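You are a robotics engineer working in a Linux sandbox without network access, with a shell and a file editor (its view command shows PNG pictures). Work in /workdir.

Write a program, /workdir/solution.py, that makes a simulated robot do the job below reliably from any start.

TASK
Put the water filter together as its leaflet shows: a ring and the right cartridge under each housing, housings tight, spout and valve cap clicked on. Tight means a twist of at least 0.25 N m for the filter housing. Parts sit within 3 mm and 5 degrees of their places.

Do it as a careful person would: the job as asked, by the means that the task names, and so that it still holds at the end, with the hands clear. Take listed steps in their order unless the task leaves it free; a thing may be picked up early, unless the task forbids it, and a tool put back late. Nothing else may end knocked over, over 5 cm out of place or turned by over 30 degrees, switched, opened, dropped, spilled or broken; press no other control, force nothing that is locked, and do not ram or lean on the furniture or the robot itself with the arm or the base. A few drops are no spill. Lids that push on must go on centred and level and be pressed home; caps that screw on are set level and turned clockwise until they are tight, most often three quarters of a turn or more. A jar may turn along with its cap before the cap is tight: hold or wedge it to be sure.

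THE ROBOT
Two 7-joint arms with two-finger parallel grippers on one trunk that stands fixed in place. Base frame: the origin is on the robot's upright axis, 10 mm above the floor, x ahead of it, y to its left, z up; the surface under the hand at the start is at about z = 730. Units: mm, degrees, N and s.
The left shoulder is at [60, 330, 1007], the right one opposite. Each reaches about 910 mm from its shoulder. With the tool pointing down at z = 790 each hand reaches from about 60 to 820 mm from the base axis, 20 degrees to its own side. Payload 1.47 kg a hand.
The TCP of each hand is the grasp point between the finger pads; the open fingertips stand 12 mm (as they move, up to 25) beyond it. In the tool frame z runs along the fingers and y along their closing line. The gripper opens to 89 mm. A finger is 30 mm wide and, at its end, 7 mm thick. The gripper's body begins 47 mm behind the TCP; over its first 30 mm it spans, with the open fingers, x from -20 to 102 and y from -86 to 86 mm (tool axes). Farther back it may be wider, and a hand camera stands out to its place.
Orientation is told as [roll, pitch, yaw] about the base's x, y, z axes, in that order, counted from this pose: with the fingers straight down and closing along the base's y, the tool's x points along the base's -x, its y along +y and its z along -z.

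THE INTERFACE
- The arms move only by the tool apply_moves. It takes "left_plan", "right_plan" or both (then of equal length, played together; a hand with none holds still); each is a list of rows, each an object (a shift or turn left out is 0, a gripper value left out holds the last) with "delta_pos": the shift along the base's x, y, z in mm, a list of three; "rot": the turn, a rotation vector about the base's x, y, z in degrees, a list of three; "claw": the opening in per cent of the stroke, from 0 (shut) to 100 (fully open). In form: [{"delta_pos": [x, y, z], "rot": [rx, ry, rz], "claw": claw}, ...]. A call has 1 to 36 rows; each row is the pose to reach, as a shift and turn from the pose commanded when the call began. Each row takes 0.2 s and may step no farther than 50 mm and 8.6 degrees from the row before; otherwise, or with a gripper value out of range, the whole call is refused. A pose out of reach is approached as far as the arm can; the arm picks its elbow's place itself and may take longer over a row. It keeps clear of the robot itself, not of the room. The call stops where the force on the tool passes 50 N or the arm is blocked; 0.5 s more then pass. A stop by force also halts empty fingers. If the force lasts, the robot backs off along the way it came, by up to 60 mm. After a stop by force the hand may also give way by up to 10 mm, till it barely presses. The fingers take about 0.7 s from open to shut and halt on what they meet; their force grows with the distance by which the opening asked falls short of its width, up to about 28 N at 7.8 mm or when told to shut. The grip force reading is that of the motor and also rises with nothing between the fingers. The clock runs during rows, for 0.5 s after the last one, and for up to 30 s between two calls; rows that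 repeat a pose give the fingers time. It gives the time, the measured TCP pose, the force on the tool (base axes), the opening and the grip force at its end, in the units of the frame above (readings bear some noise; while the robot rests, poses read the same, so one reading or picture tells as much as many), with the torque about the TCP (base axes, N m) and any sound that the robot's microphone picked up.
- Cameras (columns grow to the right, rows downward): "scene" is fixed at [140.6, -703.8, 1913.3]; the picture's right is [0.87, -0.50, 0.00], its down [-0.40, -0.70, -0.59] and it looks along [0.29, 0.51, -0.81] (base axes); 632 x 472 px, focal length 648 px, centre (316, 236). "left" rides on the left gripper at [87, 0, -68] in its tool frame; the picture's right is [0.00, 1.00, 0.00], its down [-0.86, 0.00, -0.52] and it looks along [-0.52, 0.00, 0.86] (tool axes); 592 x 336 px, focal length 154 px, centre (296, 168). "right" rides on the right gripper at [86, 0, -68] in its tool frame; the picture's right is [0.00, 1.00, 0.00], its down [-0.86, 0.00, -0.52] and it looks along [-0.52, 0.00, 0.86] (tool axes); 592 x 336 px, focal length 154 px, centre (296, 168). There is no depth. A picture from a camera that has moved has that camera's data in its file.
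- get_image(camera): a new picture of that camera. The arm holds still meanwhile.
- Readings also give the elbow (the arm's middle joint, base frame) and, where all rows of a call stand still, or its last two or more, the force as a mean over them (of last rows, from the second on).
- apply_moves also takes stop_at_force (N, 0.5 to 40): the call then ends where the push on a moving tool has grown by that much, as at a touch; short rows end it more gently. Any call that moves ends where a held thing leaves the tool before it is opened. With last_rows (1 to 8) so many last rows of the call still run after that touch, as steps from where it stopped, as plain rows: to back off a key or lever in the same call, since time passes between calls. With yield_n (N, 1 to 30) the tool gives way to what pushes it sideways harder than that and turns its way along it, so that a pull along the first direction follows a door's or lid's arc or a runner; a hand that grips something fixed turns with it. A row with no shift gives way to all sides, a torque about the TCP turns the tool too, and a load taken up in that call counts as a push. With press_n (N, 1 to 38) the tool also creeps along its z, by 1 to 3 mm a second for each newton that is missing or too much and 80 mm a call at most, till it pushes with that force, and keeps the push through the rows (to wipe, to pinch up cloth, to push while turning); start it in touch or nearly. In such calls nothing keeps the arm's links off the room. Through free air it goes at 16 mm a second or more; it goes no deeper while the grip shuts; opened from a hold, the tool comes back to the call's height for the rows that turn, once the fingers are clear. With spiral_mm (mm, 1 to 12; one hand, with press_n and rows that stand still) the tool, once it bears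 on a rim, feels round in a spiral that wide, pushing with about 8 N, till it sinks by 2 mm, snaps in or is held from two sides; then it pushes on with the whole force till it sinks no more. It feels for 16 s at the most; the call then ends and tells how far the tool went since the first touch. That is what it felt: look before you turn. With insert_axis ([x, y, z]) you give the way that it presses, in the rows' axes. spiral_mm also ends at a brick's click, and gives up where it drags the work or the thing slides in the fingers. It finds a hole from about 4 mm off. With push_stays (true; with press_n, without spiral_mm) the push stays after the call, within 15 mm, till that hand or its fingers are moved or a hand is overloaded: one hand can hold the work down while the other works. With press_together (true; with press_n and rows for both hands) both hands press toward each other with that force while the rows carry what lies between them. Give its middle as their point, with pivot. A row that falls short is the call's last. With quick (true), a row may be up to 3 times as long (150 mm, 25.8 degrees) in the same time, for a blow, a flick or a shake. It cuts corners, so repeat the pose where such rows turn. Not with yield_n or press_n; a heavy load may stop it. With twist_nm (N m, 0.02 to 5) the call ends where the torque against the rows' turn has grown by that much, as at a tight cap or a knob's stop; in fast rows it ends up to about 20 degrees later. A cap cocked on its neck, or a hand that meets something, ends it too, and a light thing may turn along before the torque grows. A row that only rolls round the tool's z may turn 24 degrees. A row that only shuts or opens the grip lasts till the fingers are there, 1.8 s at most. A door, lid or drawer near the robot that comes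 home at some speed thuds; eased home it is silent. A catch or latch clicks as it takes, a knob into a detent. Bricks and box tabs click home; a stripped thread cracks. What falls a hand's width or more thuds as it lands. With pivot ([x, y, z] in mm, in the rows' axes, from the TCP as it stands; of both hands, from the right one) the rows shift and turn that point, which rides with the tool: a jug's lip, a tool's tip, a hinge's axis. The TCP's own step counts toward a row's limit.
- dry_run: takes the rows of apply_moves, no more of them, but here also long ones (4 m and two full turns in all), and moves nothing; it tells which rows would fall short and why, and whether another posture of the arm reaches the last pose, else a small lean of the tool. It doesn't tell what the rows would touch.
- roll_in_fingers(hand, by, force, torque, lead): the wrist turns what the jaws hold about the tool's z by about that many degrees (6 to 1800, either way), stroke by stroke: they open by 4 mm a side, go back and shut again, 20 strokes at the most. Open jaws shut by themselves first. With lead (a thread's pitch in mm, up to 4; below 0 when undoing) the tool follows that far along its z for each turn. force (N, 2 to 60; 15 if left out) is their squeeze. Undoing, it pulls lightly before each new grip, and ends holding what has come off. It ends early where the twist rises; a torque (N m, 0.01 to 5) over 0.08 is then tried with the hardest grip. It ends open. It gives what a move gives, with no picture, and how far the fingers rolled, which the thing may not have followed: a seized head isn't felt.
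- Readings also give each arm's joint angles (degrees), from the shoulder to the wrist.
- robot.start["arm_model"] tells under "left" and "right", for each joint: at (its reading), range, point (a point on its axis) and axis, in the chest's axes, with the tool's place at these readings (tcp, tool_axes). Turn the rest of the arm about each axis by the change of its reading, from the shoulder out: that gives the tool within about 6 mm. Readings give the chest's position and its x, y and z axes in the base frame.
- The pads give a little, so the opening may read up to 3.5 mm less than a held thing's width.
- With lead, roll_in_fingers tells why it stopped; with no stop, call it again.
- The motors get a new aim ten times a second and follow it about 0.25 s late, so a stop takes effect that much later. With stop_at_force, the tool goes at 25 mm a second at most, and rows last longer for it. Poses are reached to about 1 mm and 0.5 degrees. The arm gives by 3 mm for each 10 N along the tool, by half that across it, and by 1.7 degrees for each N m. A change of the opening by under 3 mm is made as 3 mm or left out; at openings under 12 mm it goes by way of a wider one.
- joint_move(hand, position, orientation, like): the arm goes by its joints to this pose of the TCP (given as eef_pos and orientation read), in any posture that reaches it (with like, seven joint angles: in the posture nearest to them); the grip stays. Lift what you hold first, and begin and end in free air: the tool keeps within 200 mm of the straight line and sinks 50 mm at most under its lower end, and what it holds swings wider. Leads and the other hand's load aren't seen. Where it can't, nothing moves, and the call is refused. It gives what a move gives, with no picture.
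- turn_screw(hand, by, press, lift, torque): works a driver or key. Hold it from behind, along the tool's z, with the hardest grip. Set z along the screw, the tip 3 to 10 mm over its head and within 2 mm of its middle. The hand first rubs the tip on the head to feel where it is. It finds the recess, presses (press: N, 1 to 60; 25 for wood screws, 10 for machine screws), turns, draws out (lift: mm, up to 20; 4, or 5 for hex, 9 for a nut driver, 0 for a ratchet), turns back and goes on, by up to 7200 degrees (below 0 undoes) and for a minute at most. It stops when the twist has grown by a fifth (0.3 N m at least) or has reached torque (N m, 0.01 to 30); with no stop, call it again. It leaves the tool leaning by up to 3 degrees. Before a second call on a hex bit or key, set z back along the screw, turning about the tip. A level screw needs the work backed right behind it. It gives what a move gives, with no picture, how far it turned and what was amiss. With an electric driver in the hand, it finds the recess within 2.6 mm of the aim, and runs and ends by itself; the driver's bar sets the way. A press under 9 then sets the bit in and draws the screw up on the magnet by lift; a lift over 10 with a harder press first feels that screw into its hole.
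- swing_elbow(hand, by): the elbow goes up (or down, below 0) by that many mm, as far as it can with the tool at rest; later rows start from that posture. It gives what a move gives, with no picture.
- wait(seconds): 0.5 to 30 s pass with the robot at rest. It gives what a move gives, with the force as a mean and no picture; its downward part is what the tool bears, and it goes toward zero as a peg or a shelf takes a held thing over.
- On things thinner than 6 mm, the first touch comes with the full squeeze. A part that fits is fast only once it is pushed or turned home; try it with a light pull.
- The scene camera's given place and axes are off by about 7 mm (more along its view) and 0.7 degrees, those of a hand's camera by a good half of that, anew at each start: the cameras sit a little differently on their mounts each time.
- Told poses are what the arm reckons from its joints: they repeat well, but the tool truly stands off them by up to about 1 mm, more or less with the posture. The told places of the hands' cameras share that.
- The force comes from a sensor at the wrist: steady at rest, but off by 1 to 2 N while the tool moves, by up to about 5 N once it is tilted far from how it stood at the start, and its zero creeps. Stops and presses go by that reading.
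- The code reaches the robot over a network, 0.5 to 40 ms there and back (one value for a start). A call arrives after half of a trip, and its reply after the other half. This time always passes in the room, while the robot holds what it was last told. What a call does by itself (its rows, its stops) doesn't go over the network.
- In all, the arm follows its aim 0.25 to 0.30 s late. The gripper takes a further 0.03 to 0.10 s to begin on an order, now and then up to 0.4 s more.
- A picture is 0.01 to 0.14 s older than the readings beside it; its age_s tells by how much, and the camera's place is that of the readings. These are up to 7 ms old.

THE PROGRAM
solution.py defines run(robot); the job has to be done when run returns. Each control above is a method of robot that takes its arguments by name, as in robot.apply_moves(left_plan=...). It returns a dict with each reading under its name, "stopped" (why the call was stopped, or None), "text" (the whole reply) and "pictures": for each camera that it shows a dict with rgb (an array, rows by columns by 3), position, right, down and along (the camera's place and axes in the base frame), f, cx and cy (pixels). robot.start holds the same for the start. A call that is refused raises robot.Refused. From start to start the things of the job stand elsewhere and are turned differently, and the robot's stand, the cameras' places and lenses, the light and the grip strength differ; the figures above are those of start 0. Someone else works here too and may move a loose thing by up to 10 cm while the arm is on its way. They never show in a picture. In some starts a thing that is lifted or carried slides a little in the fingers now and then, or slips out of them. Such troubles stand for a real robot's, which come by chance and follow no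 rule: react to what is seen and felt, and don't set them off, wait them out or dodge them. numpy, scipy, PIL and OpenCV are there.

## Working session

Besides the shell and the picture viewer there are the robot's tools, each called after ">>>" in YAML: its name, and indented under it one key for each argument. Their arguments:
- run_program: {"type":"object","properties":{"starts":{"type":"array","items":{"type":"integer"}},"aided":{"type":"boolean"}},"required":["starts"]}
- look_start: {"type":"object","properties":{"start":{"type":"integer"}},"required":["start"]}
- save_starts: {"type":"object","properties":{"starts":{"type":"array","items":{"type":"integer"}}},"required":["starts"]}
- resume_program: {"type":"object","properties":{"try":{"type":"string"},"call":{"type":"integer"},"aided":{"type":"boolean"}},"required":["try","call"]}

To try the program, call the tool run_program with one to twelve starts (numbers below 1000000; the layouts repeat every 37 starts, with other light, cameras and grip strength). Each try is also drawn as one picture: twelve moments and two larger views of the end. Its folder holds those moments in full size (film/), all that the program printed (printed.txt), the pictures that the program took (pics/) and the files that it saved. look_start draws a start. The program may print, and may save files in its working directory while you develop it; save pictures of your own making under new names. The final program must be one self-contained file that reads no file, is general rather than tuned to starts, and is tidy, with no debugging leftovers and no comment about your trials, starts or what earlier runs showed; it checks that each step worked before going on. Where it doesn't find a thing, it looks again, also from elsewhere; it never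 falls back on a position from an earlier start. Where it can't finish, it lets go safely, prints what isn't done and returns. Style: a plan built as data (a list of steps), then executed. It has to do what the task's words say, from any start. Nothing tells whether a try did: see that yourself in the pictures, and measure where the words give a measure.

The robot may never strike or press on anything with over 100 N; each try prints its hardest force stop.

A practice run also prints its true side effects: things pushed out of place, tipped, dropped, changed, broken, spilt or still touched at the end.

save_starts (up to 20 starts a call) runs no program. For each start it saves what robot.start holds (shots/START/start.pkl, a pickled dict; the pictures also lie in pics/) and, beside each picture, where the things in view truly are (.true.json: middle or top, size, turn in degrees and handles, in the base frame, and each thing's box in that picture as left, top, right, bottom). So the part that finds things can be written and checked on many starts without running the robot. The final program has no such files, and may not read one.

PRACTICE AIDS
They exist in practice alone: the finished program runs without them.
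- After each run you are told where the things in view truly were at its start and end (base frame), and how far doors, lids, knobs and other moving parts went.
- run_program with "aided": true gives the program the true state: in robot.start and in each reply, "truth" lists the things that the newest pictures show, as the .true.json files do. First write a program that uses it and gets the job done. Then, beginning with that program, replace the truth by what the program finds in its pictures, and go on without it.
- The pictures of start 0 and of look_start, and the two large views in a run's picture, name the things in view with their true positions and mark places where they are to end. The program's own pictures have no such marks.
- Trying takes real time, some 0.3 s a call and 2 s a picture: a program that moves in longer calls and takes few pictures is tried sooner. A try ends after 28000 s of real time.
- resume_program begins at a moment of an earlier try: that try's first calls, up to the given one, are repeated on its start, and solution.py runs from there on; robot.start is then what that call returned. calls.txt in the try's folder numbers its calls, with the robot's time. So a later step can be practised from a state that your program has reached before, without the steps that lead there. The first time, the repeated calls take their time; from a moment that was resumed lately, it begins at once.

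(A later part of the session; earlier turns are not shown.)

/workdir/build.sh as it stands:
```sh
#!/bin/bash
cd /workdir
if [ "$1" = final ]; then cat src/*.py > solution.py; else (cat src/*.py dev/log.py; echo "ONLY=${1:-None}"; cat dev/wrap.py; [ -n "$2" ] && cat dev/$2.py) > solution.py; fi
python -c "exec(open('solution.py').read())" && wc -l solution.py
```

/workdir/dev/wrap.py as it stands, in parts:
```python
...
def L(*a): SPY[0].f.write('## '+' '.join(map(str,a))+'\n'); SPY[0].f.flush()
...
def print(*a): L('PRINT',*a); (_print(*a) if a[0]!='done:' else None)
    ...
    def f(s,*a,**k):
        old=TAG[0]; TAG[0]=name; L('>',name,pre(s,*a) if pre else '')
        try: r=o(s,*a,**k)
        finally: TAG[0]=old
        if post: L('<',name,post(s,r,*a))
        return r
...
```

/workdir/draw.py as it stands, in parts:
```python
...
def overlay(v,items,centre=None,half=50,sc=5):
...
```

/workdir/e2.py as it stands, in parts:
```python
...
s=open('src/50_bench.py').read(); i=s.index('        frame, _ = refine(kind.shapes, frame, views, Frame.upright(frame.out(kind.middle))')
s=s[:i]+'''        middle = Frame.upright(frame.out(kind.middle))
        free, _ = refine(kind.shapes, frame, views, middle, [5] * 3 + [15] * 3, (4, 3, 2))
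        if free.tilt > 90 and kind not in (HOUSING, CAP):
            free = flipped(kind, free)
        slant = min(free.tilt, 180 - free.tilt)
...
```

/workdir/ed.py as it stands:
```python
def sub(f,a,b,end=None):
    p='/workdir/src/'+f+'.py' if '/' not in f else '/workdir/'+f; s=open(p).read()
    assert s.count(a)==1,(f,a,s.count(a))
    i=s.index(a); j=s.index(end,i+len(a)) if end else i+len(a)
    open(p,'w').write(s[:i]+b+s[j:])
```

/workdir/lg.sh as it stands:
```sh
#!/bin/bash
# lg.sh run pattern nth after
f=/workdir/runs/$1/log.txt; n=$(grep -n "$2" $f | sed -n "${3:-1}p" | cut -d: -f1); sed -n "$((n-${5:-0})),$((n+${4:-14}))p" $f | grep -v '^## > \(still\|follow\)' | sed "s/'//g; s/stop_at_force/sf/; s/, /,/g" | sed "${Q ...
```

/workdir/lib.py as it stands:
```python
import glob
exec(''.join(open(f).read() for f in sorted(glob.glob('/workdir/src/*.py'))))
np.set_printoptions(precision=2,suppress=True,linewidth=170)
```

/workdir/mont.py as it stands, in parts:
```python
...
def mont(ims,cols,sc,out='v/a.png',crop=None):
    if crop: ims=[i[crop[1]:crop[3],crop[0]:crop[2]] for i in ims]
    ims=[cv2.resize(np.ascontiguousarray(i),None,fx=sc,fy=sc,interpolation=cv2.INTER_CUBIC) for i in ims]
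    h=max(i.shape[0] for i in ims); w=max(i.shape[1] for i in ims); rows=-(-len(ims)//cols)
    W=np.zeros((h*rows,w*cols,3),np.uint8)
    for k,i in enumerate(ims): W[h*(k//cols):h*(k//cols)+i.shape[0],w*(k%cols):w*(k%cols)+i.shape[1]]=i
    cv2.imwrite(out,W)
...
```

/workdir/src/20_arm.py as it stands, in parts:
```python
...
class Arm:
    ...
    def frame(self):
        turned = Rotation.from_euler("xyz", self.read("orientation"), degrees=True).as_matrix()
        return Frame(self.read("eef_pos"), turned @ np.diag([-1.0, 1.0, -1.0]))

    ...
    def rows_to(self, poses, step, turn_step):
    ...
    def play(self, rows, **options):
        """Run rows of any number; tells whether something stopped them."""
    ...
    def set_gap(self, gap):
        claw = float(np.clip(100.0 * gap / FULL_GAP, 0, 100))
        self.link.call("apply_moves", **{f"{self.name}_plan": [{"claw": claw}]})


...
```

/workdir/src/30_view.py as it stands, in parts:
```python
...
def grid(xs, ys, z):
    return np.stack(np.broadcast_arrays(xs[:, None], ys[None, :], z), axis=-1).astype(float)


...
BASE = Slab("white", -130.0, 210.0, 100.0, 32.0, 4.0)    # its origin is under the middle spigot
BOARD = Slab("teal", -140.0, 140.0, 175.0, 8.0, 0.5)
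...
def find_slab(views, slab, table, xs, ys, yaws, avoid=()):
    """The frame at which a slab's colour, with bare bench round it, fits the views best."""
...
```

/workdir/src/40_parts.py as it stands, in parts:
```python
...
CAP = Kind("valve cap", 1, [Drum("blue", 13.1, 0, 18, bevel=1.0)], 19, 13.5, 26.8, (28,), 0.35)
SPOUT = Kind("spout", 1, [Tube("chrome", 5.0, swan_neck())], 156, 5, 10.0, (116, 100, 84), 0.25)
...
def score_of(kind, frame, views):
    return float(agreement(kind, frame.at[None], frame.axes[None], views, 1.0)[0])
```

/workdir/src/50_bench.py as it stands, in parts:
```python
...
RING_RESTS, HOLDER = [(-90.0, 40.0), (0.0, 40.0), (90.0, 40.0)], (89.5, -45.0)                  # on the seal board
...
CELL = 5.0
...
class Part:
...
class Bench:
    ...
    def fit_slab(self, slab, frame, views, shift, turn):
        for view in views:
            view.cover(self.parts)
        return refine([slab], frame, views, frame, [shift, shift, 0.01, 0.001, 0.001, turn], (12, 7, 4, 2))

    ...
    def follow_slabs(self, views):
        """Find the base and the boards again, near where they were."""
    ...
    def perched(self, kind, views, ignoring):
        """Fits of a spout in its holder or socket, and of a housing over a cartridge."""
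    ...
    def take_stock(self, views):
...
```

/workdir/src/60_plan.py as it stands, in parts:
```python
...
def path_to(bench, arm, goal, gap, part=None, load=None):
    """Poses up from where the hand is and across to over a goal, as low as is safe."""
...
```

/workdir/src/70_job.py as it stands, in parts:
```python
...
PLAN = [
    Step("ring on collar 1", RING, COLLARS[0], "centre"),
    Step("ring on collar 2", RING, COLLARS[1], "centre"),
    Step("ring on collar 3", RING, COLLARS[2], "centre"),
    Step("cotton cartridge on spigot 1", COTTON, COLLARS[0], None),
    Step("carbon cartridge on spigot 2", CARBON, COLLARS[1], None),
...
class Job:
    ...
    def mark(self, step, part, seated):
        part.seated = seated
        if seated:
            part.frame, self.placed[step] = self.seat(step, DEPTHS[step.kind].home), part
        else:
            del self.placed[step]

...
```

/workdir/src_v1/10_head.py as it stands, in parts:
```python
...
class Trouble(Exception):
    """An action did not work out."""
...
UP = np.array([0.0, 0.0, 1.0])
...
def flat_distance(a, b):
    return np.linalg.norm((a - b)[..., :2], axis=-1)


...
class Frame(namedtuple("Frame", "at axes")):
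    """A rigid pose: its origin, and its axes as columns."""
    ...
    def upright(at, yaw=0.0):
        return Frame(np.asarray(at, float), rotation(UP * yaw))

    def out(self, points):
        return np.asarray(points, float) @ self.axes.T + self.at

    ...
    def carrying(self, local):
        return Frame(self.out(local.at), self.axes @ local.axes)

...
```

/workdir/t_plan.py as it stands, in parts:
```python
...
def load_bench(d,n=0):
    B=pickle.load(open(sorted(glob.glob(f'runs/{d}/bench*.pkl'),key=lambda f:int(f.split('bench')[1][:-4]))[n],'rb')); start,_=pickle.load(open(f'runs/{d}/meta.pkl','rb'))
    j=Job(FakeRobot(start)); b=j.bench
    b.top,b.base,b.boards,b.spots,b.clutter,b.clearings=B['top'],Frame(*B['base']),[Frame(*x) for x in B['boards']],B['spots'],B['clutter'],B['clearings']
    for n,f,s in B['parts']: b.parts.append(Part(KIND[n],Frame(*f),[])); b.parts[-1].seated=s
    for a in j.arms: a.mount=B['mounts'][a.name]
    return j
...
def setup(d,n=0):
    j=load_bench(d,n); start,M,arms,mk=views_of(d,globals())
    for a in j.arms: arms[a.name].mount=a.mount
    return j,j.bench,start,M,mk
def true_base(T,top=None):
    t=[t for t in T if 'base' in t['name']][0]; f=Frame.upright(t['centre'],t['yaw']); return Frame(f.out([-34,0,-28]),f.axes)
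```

>>> run_program:
  starts: [10,17,18,21,26,36]
  aided: true

```text
start 10: the program ran to its end; ended at 418 s after 157 calls; force stops 0; side effects: none; picture: runs/012_start10/film.png
truly, at the start (base frame, mm): filter base middle [623.0, -137.0, 760.0], turned 60.0 degrees; cotton cartridge middle [653.0, 122.0, 786.0], turned -66.0 degrees; carbon cartridge middle [746.0, 106.0, 786.0], turned -116.0 degrees; ceramic cartridge middle [573.0, 112.0, 786.0], turned -33.0 degrees; sealing ring middle [601.0, -441.0, 750.0], turned -82.0 degrees; sealing ring middle [691.0, -429.0, 750.0], turned -82.0 degrees; sealing ring middle [780.0, -417.0, 750.0], turned -82.0 degrees; filter housing middle [545.0, 200.0, 788.0], turned -88.0 degrees; filter housing middle [635.0, 204.0, 788.0], turned -88.0 degrees; filter housing middle [725.0, 208.0, 788.0], turned -88.0 degrees; swan-neck spout middle [754.0, -506.0, 818.0], turned -172.0 degrees; valve cap middle [501.0, -449.0, 742.0], turned 58.0 degrees; cartridge board middle [637.0, 164.0, 736.0], turned -88.0 degrees
truly, at the end (base frame, mm): filter base middle [623.0, -137.0, 760.0], turned 60.0 degrees; cotton cartridge middle [653.0, 122.0, 786.0], turned -66.0 degrees; carbon cartridge middle [746.0, 106.0, 786.0], turned -116.0 degrees; ceramic cartridge middle [573.0, 112.0, 786.0], turned -33.0 degrees; sealing ring middle [601.0, -441.0, 750.0], turned -82.0 degrees; sealing ring middle [691.0, -429.0, 750.0], turned -82.0 degrees; sealing ring middle [780.0, -417.0, 750.0], turned -82.0 degrees; filter housing middle [545.0, 200.0, 788.0], turned -88.0 degrees; filter housing middle [635.0, 204.0, 788.0], turned -88.0 degrees; filter housing middle [725.0, 208.0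, 788.0], turned -88.0 degrees; swan-neck spout middle [754.0, -506.0, 818.0], turned -172.0 degrees; valve cap middle [712.0, -33.0, 777.0], turned -16.0 degrees; seal board middle [696.0, -468.0, 746.0], turned -82.0 degrees
spout clicked on: no spout can be taken
spout clicked on: no spout can be taken
spout clicked on: no spout can be taken
spout clicked on: no spout can be taken
spout clicked on: no spout can be taken
spout clicked on: no spout can be taken
spout clicked on: no spout can be taken
spout clicked on: no spout can be taken
spout clicked on: no spout can be taken
spout clicked on: no spout can be taken
spout clicked on: no spout can be taken
spout clicked on: no spout can be taken
spout clicked on: no spout can be taken
spout clicked on: no spout can be taken
not done: spout clicked on

start 17: the program ran to its end; ended at 261 s after 149 calls; force stops 0; side effects: none; picture: runs/012_start17/film.png
truly, at the start (base frame, mm): filter base middle [562.0, 127.0, 765.0], turned -26.0 degrees; cotton cartridge middle [549.0, 327.0, 791.0], turned -45.0 degrees; carbon cartridge middle [649.0, 359.0, 791.0], turned -79.0 degrees; ceramic cartridge middle [440.0, 337.0, 791.0], turned -107.0 degrees; sealing ring middle [579.0, -195.0, 755.0], turned -85.0 degrees; sealing ring middle [668.0, -188.0, 755.0], turned -85.0 degrees; sealing ring middle [758.0, -180.0, 755.0], turned -85.0 degrees; filter housing middle [456.0, 409.0, 793.0], turned -79.0 degrees; filter housing middle [543.0, 412.0, 773.0], turned 175.0 degrees; filter housing middle [633.0, 442.0, 793.0], turned -79.0 degrees; swan-neck spout middle [728.0, -268.0, 823.0], turned -175.0 degrees; valve cap middle [568.0, -312.0, 755.0], turned -73.0 degrees; cartridge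 board middle [552.0, 386.0, 741.0], turned -79.0 degrees
truly, at the end (base frame, mm): filter base middle [562.0, 127.0, 765.0], turned -26.0 degrees; cotton cartridge middle [549.0, 327.0, 791.0], turned -45.0 degrees; carbon cartridge middle [649.0, 359.0, 791.0], turned -79.0 degrees; ceramic cartridge middle [440.0, 337.0, 791.0], turned -107.0 degrees; sealing ring middle [577.0, -199.0, 755.0], turned -84.0 degrees; sealing ring middle [667.0, -190.0, 755.0], turned -84.0 degrees; sealing ring middle [756.0, -181.0, 755.0], turned -84.0 degrees; filter housing middle [456.0, 409.0, 793.0], turned -79.0 degrees; filter housing middle [543.0, 412.0, 773.0], turned 175.0 degrees; filter housing middle [633.0, 442.0, 793.0], turned -79.0 degrees; swan-neck spout middle [727.0, 77.0, 848.0], turned -25.0 degrees; valve cap middle [671.0, 45.0, 782.0], turned -165.0 degrees; cartridge board middle [552.0, 386.0, 741.0], turned -79.0 degrees; thumb nut middle [618.0, 659.0, 753.0], turned -79.0 degrees; peg middle [598.0, 711.0, 778.0], turned -79.0 degrees
valve cap clicked on: the valve cap has slipped out

start 18: the program ran to its end; ended at 186 s after 103 calls; force stops 0; side effects: none; picture: runs/012_start18/film.png
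truly, at the start (base frame, mm): filter base middle [632.0, 6.0, 777.0], turned -31.0 degrees; cotton cartridge middle [652.0, 203.0, 803.0], turned 103.0 degrees; carbon cartridge middle [756.0, 215.0, 803.0], turned -93.0 degrees; ceramic cartridge middle [493.0, 210.0, 795.0], turned -175.0 degrees; sealing ring middle [545.0, -298.0, 767.0], turned -96.0 degrees; sealing ring middle [635.0, -307.0, 767.0], turned -96.0 degrees; sealing ring middle [724.0, -317.0, 767.0], turned -96.0 degrees; filter housing middle [580.0, 308.0, 805.0], turned -93.0 degrees; filter housing middle [670.0, 304.0, 805.0], turned -93.0 degrees; filter housing middle [760.0, 300.0, 805.0], turned -93.0 degrees; swan-neck spout middle [678.0, -397.0, 834.0], turned 174.0 degrees; valve cap middle [458.0, -336.0, 758.0], turned 102.0 degrees; cartridge board middle [668.0, 264.0, 753.0], turned -93.0 degrees; seal board middle [631.0, -347.0, 763.0], turned -96.0 degrees
truly, at the end (base frame, mm): filter base middle [632.0, 6.0, 777.0], turned -31.0 degrees; cotton cartridge middle [652.0, 203.0, 803.0], turned 103.0 degrees; carbon cartridge middle [756.0, 215.0, 803.0], turned -93.0 degrees; ceramic cartridge middle [493.0, 210.0, 795.0], turned -175.0 degrees; sealing ring middle [544.0, -297.0, 767.0], turned -96.0 degrees; sealing ring middle [633.0, -307.0, 767.0], turned -96.0 degrees; sealing ring middle [723.0, -317.0, 767.0], turned -96.0 degrees; filter housing middle [580.0, 308.0, 805.0], turned -93.0 degrees; filter housing middle [670.0, 304.0, 805.0], turned -93.0 degrees; filter housing middle [760.0, 300.0, 805.0], turned -93.0 degrees; swan-neck spout middle [792.0, -58.0, 859.0], turned -29.0 degrees; valve cap middle [734.0, -85.0, 793.0], turned -108.0 degrees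; seal board middle [629.0, -347.0, 763.0], turned -96.0 degrees; cartridge board middle [668.0, 264.0, 753.0], turned -93.0 degrees

start 21: the program ran to its end; ended at 175 s after 96 calls; force stops 0; side effects: none; picture: runs/012_start21/film.png
truly, at the start (base frame, mm): filter base middle [481.0, -139.0, 760.0], turned 51.0 degrees; cotton cartridge middle [553.0, 98.0, 786.0], turned -101.0 degrees; carbon cartridge middle [641.0, 81.0, 786.0], turned -101.0 degrees; ceramic cartridge middle [460.0, 92.0, 786.0], turned -33.0 degrees; sealing ring middle [370.0, -381.0, 750.0], turned -101.0 degrees; sealing ring middle [458.0, -398.0, 750.0], turned -101.0 degrees; sealing ring middle [547.0, -415.0, 750.0], turned -101.0 degrees; filter housing middle [480.0, 199.0, 788.0], turned -101.0 degrees; filter housing middle [569.0, 182.0, 788.0], turned -101.0 degrees; filter housing middle [657.0, 165.0, 788.0], turned -101.0 degrees; swan-neck spout middle [494.0, -491.0, 818.0], turned 169.0 degrees; valve cap middle [311.0, -446.0, 750.0], turned 114.0 degrees; cartridge board middle [561.0, 142.0, 736.0], turned -101.0 degrees; seal board middle [451.0, -437.0, 746.0], turned -101.0 degrees; filter leaflet middle [824.0, -224.0, 865.0], turned -98.0 degrees; thumb nut middle [722.0, 372.0, 748.0], turned -101.0 degrees
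truly, at the end (base frame, mm): filter base middle [481.0, -139.0, 760.0], turned 51.0 degrees; cotton cartridge middle [553.0, 98.0, 786.0], turned -101.0 degrees; carbon cartridge middle [641.0, 81.0, 786.0], turned -101.0 degrees; ceramic cartridge middle [460.0, 92.0, 786.0], turned -33.0 degrees; sealing ring middle [369.0, -382.0, 750.0], turned -101.0 degrees; sealing ring middle [457.0, -398.0, 750.0], turned -101.0 degrees; sealing ring middle [545.0, -415.0, 750.0], turned -101.0 degrees; filter housing middle [480.0, 199.0, 788.0], turned -101.0 degrees; filter housing middle [569.0, 182.0, 788.0], turned -101.0 degrees; filter housing middle [657.0, 165.0, 788.0], turned -101.0 degrees; swan-neck spout middle [569.0, 9.0, 843.0], turned 50.0 degrees; valve cap middle [586.0, -52.0, 777.0], turned -96.0 degrees; seal board middle [450.0, -438.0, 746.0], turned -101.0 degrees; peg middle [723.0, 427.0, 773.0], turned -101.0 degrees

start 26: the program ran to its end; ended at 189 s after 95 calls; force stops 0; side effects: none; picture: runs/012_start26/film.png
truly, at the start (base frame, mm): filter base middle [466.0, 139.0, 767.0], turned -29.0 degrees; cotton cartridge middle [447.0, 353.0, 793.0], turned -83.0 degrees; carbon cartridge middle [536.0, 364.0, 793.0], turned -83.0 degrees; ceramic cartridge middle [343.0, 335.0, 793.0], turned 42.0 degrees; sealing ring middle [413.0, -161.0, 757.0], turned -83.0 degrees; sealing ring middle [502.0, -150.0, 757.0], turned -83.0 degrees; sealing ring middle [592.0, -139.0, 757.0], turned -83.0 degrees; filter housing middle [347.0, 426.0, 795.0], turned -83.0 degrees; filter housing middle [436.0, 437.0, 795.0], turned -83.0 degrees; filter housing middle [526.0, 448.0, 795.0], turned -83.0 degrees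; swan-neck spout middle [565.0, -228.0, 825.0], turned -173.0 degrees; valve cap middle [429.0, -308.0, 749.0], turned -81.0 degrees; seal board middle [507.0, -189.0, 753.0], turned -83.0 degrees; cartridge board middle [441.0, 397.0, 743.0], turned -83.0 degrees; filter leaflet middle [748.0, 223.0, 872.0], turned -84.0 degrees
truly, at the end (base frame, mm): filter base middle [466.0, 139.0, 767.0], turned -29.0 degrees; cotton cartridge middle [447.0, 353.0, 793.0], turned -83.0 degrees; carbon cartridge middle [536.0, 364.0, 793.0], turned -83.0 degrees; ceramic cartridge middle [343.0, 335.0, 793.0], turned 42.0 degrees; sealing ring middle [412.0, -160.0, 757.0], turned -83.0 degrees; sealing ring middle [502.0, -149.0, 757.0], turned -83.0 degrees; sealing ring middle [591.0, -138.0, 757.0], turned -83.0 degrees; filter housing middle [347.0, 426.0, 795.0], turned -83.0 degrees; filter housing middle [436.0, 437.0, 795.0], turned -83.0 degrees; filter housing middle [526.0, 448.0, 795.0], turned -83.0 degrees; swan-neck spout middle [627.0, 80.0, 849.0], turned -30.0 degrees; valve cap middle [571.0, 53.0, 784.0], turned -96.0 degrees; cartridge board middle [441.0, 397.0, 743.0], turned -83.0 degrees; thumb nut middle [520.0, 664.0, 755.0], turned -83.0 degrees; peg middle [503.0, 717.0, 780.0], turned -83.0 degrees; seal board middle [507.0, -189.0, 753.0], turned -83.0 degrees

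start 36: the program ran to its end; ended at 215 s after 120 calls; force stops 0; side effects: none; picture: runs/012_start36/film.png
truly, at the start (base frame, mm): filter base middle [521.0, -33.0, 770.0], turned 26.0 degrees; cotton cartridge middle [541.0, 198.0, 796.0], turned 85.0 degrees; carbon cartridge middle [657.0, 181.0, 796.0], turned -97.0 degrees; ceramic cartridge middle [461.0, 216.0, 796.0], turned -126.0 degrees; sealing ring middle [437.0, -303.0, 760.0], turned -102.0 degrees; sealing ring middle [525.0, -322.0, 760.0], turned -102.0 degrees; sealing ring middle [613.0, -340.0, 760.0], turned -102.0 degrees; filter housing middle [489.0, 287.0, 798.0], turned -97.0 degrees; filter housing middle [578.0, 277.0, 798.0], turned -97.0 degrees; filter housing middle [667.0, 266.0, 798.0], turned -97.0 degrees; swan-neck spout middle [559.0, -415.0, 828.0], turned 168.0 degrees; valve cap middle [328.0, -387.0, 752.0], turned 38.0 degrees; cartridge board middle [573.0, 237.0, 746.0], turned -97.0 degrees
truly, at the end (base frame, mm): filter base middle [521.0, -33.0, 770.0], turned 26.0 degrees; cotton cartridge middle [541.0, 198.0, 796.0], turned 85.0 degrees; carbon cartridge middle [657.0, 181.0, 796.0], turned -97.0 degrees; ceramic cartridge middle [461.0, 216.0, 796.0], turned -126.0 degrees; sealing ring middle [435.0, -302.0, 760.0], turned -102.0 degrees; sealing ring middle [523.0, -321.0, 760.0], turned -102.0 degrees; sealing ring middle [611.0, -339.0, 760.0], turned -102.0 degrees; filter housing middle [489.0, 287.0, 798.0], turned -97.0 degrees; filter housing middle [578.0, 277.0, 798.0], turned -97.0 degrees; filter housing middle [667.0, 266.0, 798.0], turned -97.0 degrees; swan-neck spout middle [663.0, 65.0, 853.0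], turned 28.0 degrees; valve cap middle [653.0, 1.0, 787.0], turned -21.0 degrees; seal board middle [515.0, -360.0, 756.0], turned -102.0 degrees; cartridge board middle [573.0, 237.0, 746.0], turned -97.0 degrees; peg middle [715.0, 532.0, 783.0], turned -97.0 degrees; thumb nut middle [718.0, 477.0, 758.0], turned -97.0 degrees
```

```bash
cd /workdir && cat > t_x.py <<'E'
import sys; sys.argv=sys.argv[:1]
from t_plan import *; from draw import *; from mont import mont
for d in (0,10,17,32,35):
    d=f'011_start{d}'; ns=sorted(int(f.split('bench')[1][:-4]) for f in glob.glob(f'runs/{d}/bench*.pkl'))
    for i,n in list(enumerate(ns))[1:4]:
        j,b,start,M,mk=setup(d,0); V=[mk(m) for m in M if m['n']<=n and m['tag']=='overview'][-6:]
        k=sum(p.seated for p in load_bench(d,i).bench.parts); b.parts=[]
        for st in PLAN[:k]: p=Part(st.kind,None,[]); b.parts.append(p); j.mark(st,p,True)
        old=[b.base]+b.boards; sh=b.fit_slab(BASE,b.base,V,9,5)[1]
        xs, ys = (np.arange(-300, 301, CELL) + c for c in b.base.out(BASE.middle)[:2]); f=find_slab(V,BASE,b.top,xs,ys,b.base.yaw+np.arange(-40,41,4))
        b.follow_slabs(V); T=true_base([t for v in V for t in v.truth])
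        print(d,n,k,'share %.2f'%sh,b.base.at-T.at,'coarse',f and f.at-T.at,[flat_distance(a.at,c.at).round(1) for a,c in zip(old[1:],b.boards)])
j,b,start,M,mk=setup('012_start10',0); V=[mk(m) for m in M[:14]]
T=[t for t in start['truth'] if 'spout' in t['name']][0]; h=Frame.upright(T['centre'],T['yaw']).out([-36,0,-78])
print(h,b.boards[0].out((*HOLDER,8)),b.boards[0].at,b.boards[0].yaw); b.parts=[]
fs=list(b.perched(SPOUT,V[:6],None)); print([(f.yaw,s) for f,s in fs],[round(score_of(SPOUT,fs[0][0],[v]),2) for v in V])
mont([overlay(v,[(SPOUT.shapes,fs[0][0])],h+70*UP,half=55,sc=3) for v in V[:10] if v.arm.name=='right'],4,1)
E
python t_x.py; for s in 17 18 36; do echo == $s; W=170 ./lg.sh 012_start$s '> pick spout' 1 200 | grep -v "pic \|> sight\|> sink" | grep "##\|STOP\|heard\|spiral"; done
```

```text
011_start0 211 7 share 0.82 [ 0.31 -0.81  0.65] coarse [219.4   98.21   0.65] [np.float64(0.5), np.float64(0.4)]
011_start0 358 10 share 0.84 [ 1.59 -0.65  0.66] coarse [214.4   99.21   0.65] [np.float64(3.9), np.float64(0.6)]
011_start0 373 10 share 0.88 [ 1.34 -0.48  0.66] coarse [214.4   99.21   0.65] [np.float64(3.6), np.float64(0.4)]
011_start10 342 10 share 0.82 [ 0.2  -1.01  0.25] coarse [260.16 -30.52   0.25] [np.float64(0.1), np.float64(0.3)]
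011_start10 357 10 share 0.74 [-0.06 -1.22  0.25] coarse [265.16 -30.52   0.25] [np.float64(0.3), np.float64(0.1)]
011_start10 372 10 share 0.79 [-0.03 -0.97  0.25] coarse [260.16 -30.52   0.25] [np.float64(0.2), np.float64(0.4)]
011_start17 232 8 share 0.74 [ 0.38  0.11 -0.23] coarse [ 1.07  3.52 -0.23] [np.float64(6.4), np.float64(0.3)]
011_start17 397 10 share 0.73 [-0.03  0.57 -0.23] coarse [-0.06  0.97 -0.23] [np.float64(5.2), np.float64(0.1)]
011_start17 412 10 share 0.73 [ 0.18  0.5  -0.23] coarse [ 1.07  3.52 -0.23] [np.float64(5.6), np.float64(0.2)]
011_start32 57 0 share 0.81 [0.68 0.99 0.41] coarse [0.94 0.98 0.41] [np.float64(0.2), np.float64(0.9)]
011_start32 180 5 share 0.80 [0.47 1.38 0.41] coarse [0.94 0.98 0.41] [np.float64(0.6), np.float64(1.2)]
011_start32 367 10 share 0.91 [0.56 2.06 0.41] coarse [-3.06  4.98  0.41] [np.float64(1.6), np.float64(0.8)]
011_start35 360 10 share 0.76 [-0.37 -0.1  -1.24] coarse [283.68  30.07  -1.24] [np.float64(2.6), np.float64(0.3)]
011_start35 375 10 share 0.75 [ 0.4  -0.72 -1.24] coarse [283.68  40.07  -1.24] [np.float64(2.8), np.float64(0.3)]
011_start35 390 10 share 0.74 [-0.24 -0.2  -1.24] coarse [283.68  30.07  -1.24] [np.float64(2.9), np.float64(0.3)]
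[ 789.65 -500.99  740.  ] [ 791.32 -501.95  740.46] [ 696.69 -469.05  732.46] 7.525144593190581
[(-169.32930653006977, 0.19260741604185755), (15.205098767456402, 0.08740492413742772)] [0.16, 0.0, 0.0, 0.28, 0.25, 0.0, 0.0, 0.0, 0.27, 0.1, 0.0, 0.0, 0.0, 0.34]
== 17
## > pick spout [ 763.9 -265.6  822.5] ease 7.6 right lean 20/19 roll 1/51 goal [694.8  93.9 771.5]
## < still_there (True,0.87,ERR [-0.1 -0.9 -1.1] tilt 0.9/1)
## < pick (([-27.2,  0. ,146.1]),([ 18.6,  0. ,-54.2]))
## > insert 
## < sight_load (([-27.2,  0. ,146.1]),([ 18.6,  0. ,-54.2]),,ERR [ 1.1 -1.4 -1.8] tilt 0.4/1)
## < follow_base (([562.1,126.8,764.5]),-25.9,share 0.89,[([562.0,127.0,765.0],-26.0)])
## < sink (np.True_,foot 33.7)
## < insert foot 33.7
## > pick spout [694.6  91.3 849.5] ease 13.1 left lean 10/10 roll -92/-6 goal [694.6  91.3 771.5]
## < still_there (True,0.58,ERR [ 0.1 -1.   0.6] tilt 0.8/0)
## < pick (([-19.1,  0. ,113.8]),([  9.8, -0. ,-56.4]))
## > insert 
## < sight_load (([-19.1,  0. ,113.8]),([  9.8, -0. ,-56.4]),,ERR [ 0.7 -1.2  0.8] tilt 0.2/0)
## < follow_base (([561.8,127.7,764.5]),-25.7,share 0.73,[([562.0,127.0,765.0],-26.0)])
125 t230 l 9 {sf: 4.0} -> [694.2,92.2,887.0] [0.2,9.6,154.8] F[-0.3,-0.3,0.5] Tz-0.01 g10.0/27.7 ["STOP 9 (left hand): force
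## < sink (np.True_,foot 35.1)
## < insert foot 35.1
## skip push
## > click 
## > touch_top 
## < follow_base (([561.8,127.6,764.5]),-25.8,share 0.96,[([562.0,127.0,765.0],-26.0)])
131 t239 l 14 {sf: 4.0} -> [727.1,76.3,953.3] [0.0,23.9,154.3] F[0.3,-0.6,1.2] Tz0.03 g0.0/23.4 ["STOP 14 (left hand): force
## < touch_top 0.34864132489565236
## > push_home 
141 t249 l 2  -> [730.4,74.4,950.8] [-0.2,25.7,154.2] F[0.9,-1.2,21.2] Tz0.02 g0.0/21.9 [heard: snap]
## PRINT done: spout clicked on
== 18
## > pick spout [ 713.7 -401.9  834.2] ease 7.7 right lean 42/42 roll -117/78 goal [761.7 -40.9 783.2]
## < still_there (True,0.34,ERR [-0.7 -1.5 -0.6] tilt 1.3/1)
## < pick (([-56.6,  0. , 61.6]),([ 38.6,  0. ,-42.3]))
## > insert 
## < sight_load (([-56.6,  0. , 61.6]),([ 38.6,  0. ,-42.3]),,ERR [ 0.9  0.4 -1. ] tilt 0.0/1)
## < follow_base (([631.6,  5.9,776.2]),-30.8,share 0.93,[([632.0,6.0,777.0],-31.0)])
## < sink (np.True_,foot 34.1)
## < insert foot 34.1
## skip push
## > click 
## > touch_top 
## < follow_base (([631.9,  6. ,776.2]),-31.1,share 0.93,[([632.0,6.0,777.0],-31.0)])
87 t166 r 14 {sf: 4.0} -> [786.5,-57.8,964.0] [0.0,36.1,168.9] F[-0.7,0.1,0.9] Tz0.0 g0.0/21.6 ["STOP 14 (right hand): force
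## < touch_top -0.44342717763777273
## > push_home 
95 t173 r 2  -> [788.5,-57.5,961.7] [-1.0,37.1,168.2] F[-0.1,-1.1,16.5] Tz0.0 g0.0/22.5 [heard: snap]
## PRINT done: spout clicked on
== 36
## > pick spout [ 593.5 -423.3  827.7] ease 8.8 right lean -42/-42 roll 44/-75 goal [631.4  49.7 776.7]
## < still_there (True,0.43,ERR [-1.1 -0.8 -0.8] tilt 0.8/1)
## < pick (([56.6, 0. ,62.2]),([-38.5, -0. ,-42.4]))
## > insert 
## < sight_load (([56.6, 0. ,62.2]),([-38.5, -0. ,-42.4]),,ERR [0.6 3.7 0. ] tilt 0.1/2)
## < follow_base (([520.8,-32.7,769.7]),25.6,share 0.85,[([521.0,-33.0,770.0],26.0)])
78 t151 r 9 {sf: 4.0} -> [631.7,48.4,878.4] [-0.2,-42.2,100.3] F[0.6,-0.5,0.0] Tz0.07 g9.6/27.6 ["STOP 3 (right hand): force
## < sink (np.False_,foot 53.2)
## > gauge [56.6  0.  62.2]
86 t161 r 11 {sf: 3.0} -> [641.8,51.7,878.6] [0.0,-42.2,99.7] F[0.7,-0.5,0.1] Tz0.06 g9.6/28.3 ["STOP 9 (right hand): force
## < gauge [58.4 -0.  64.3]
90 t165 r 9 {sf: 4.0} -> [630.9,49.3,878.5] [0.1,-42.2,100.1] F[0.3,-0.5,-0.1] Tz0.06 g9.6/28.1 ["STOP 4 (right hand): force
## < sink (np.False_,foot 50.0)
97 t181 r 2 {press_n: 8,spiral_mm: 6,insert_axis: [0,0,-1]} -> [630.2,53.9,860.8] [-0.1,-43.5,100.2] F[0.3,-0.8,0.1] Tz0.07 g9.6/28.1 [the right tool went since the first
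## < sink (np.True_,foot 32.2)
## < insert foot 32.2
## skip push
## > click 
## > touch_top 
## < follow_base (([520.7,-32.8,769.7]),25.6,share 0.85,[([521.0,-33.0,770.0],26.0)])
104 t195 r 14 {sf: 4.0} -> [663.9,64.3,958.5] [0.0,24.1,-154.3] F[0.9,-1.0,0.5] Tz0.08 g0.0/22.0 ["STOP 14 (right hand): force
## < touch_top 0.3171059064138717
## > push_home 
112 t202 r 2  -> [665.6,67.0,956.1] [-0.2,25.4,-154.4] F[1.7,-1.7,16.5] Tz0.07 g0.0/21.8 [heard: snap]
## PRINT done: spout clicked on
```

View /workdir/v/a.png

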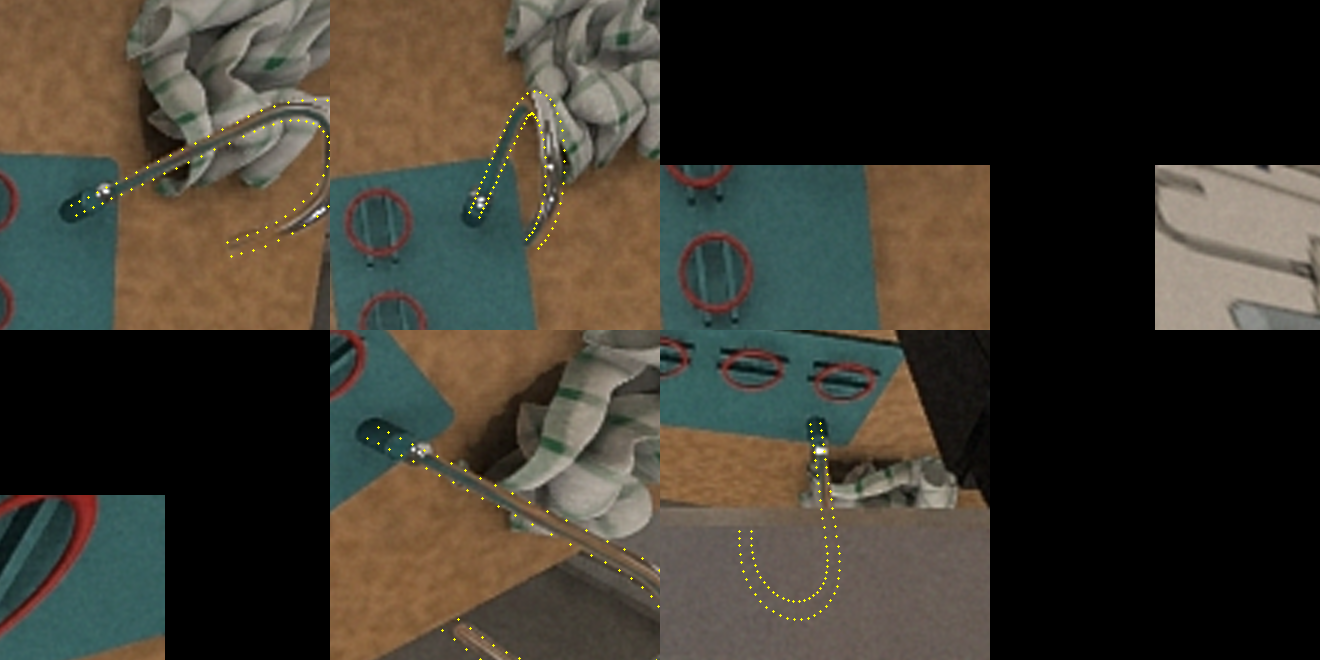

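```bash
cd /workdir && python - <<'E'
from ed import sub
sub('30_view','def find_slab(views, slab, table, xs, ys, yaws, avoid=()):','def find_slab(views, slab, table, xs, ys, yaws, avoid=(), within=np.inf):')
sub('30_view','''fits the views best."""
    cell, cells''','''fits the views best.

    It is not on a slab to avoid, and its middle is within that distance of the middle of the grid.
    """
    cell, cells''')
sub('30_view','''        i, j = np.unravel_index''','''        score *= flat_distance(cells, cells.mean((0, 1))) < within
        i, j = np.unravel_index''')
sub('50_bench','old.yaw + np.arange(-40, 41, 4)) or old','old.yaw + np.arange(-40, 41, 4), within=120) or old')
sub('50_bench','''        for frame, score in sorted(self.perched(kind, views, ignoring), key=lambda fit: -fit[1]):
            if score > kind.least_score:
                yield frame
''','''        perched = sorted(self.perched(kind, views, ignoring), key=lambda fit: -fit[1])
        yield from (frame for frame, score in perched if score > 0.7 * kind.least_score)
''')
sub('70_job','''        if score < kind.least_score or flat_distance(frame.out(kind.middle), part.middle) > 5:''','''        if score < least or flat_distance(frame.out(kind.middle), part.middle) > 5:''')
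sub('70_job','''        kind, shift = part.kind, 0.5 if part.kind is SPOUT else 4
''','''        kind = part.kind
        shift, least = (0.5, kind.least_score / 2) if kind is SPOUT else (4, kind.least_score)
''')
sub('70_job','''        bench.take_stock(views)

    def look_again''','''        bench.take_stock(views)
        self.strays[SPOUT] = Part(SPOUT, bench.boards[0].carrying(Frame.upright((*HOLDER, BOARD.height))), [])

    def look_again''')
E
cat > dev/d1.py <<'E'

# experiment: let go of parts on the way, once for each kind in DROP
DROP=[CAP,SPOUT]
_tv=Job.travel; RND=[None]
def tv(s,goal,gap=None):
    if RND[0] is None: RND[0]=np.random.default_rng(int(abs(s.link.robot.start['pictures']['left']['rgb'].sum())))
    if s.part and s.part.kind in DROP:
        DROP.remove(s.part.kind); a=s.arm
        path=path_to(s.bench,a,goal,a.gap,s.part,(s.part.kind,s.held)); rows=a.rows_to(path+[goal],42,7.5)[:36]
        n=max(2,int(len(rows)*RND[0].uniform(0.05,1))); rows=rows[:n+1]; rows[n-1]['claw']=min(100,(a.gap+5)/.888)
        L('DROP',s.part.kind.name,n); a.play(rows); a.set_gap(0); raise Trouble('dropped on purpose')
    return _tv(s,goal,gap)
Job.travel=tv
E
./build.sh "[9,10]" d1
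```

```text
1802 solution.py
```

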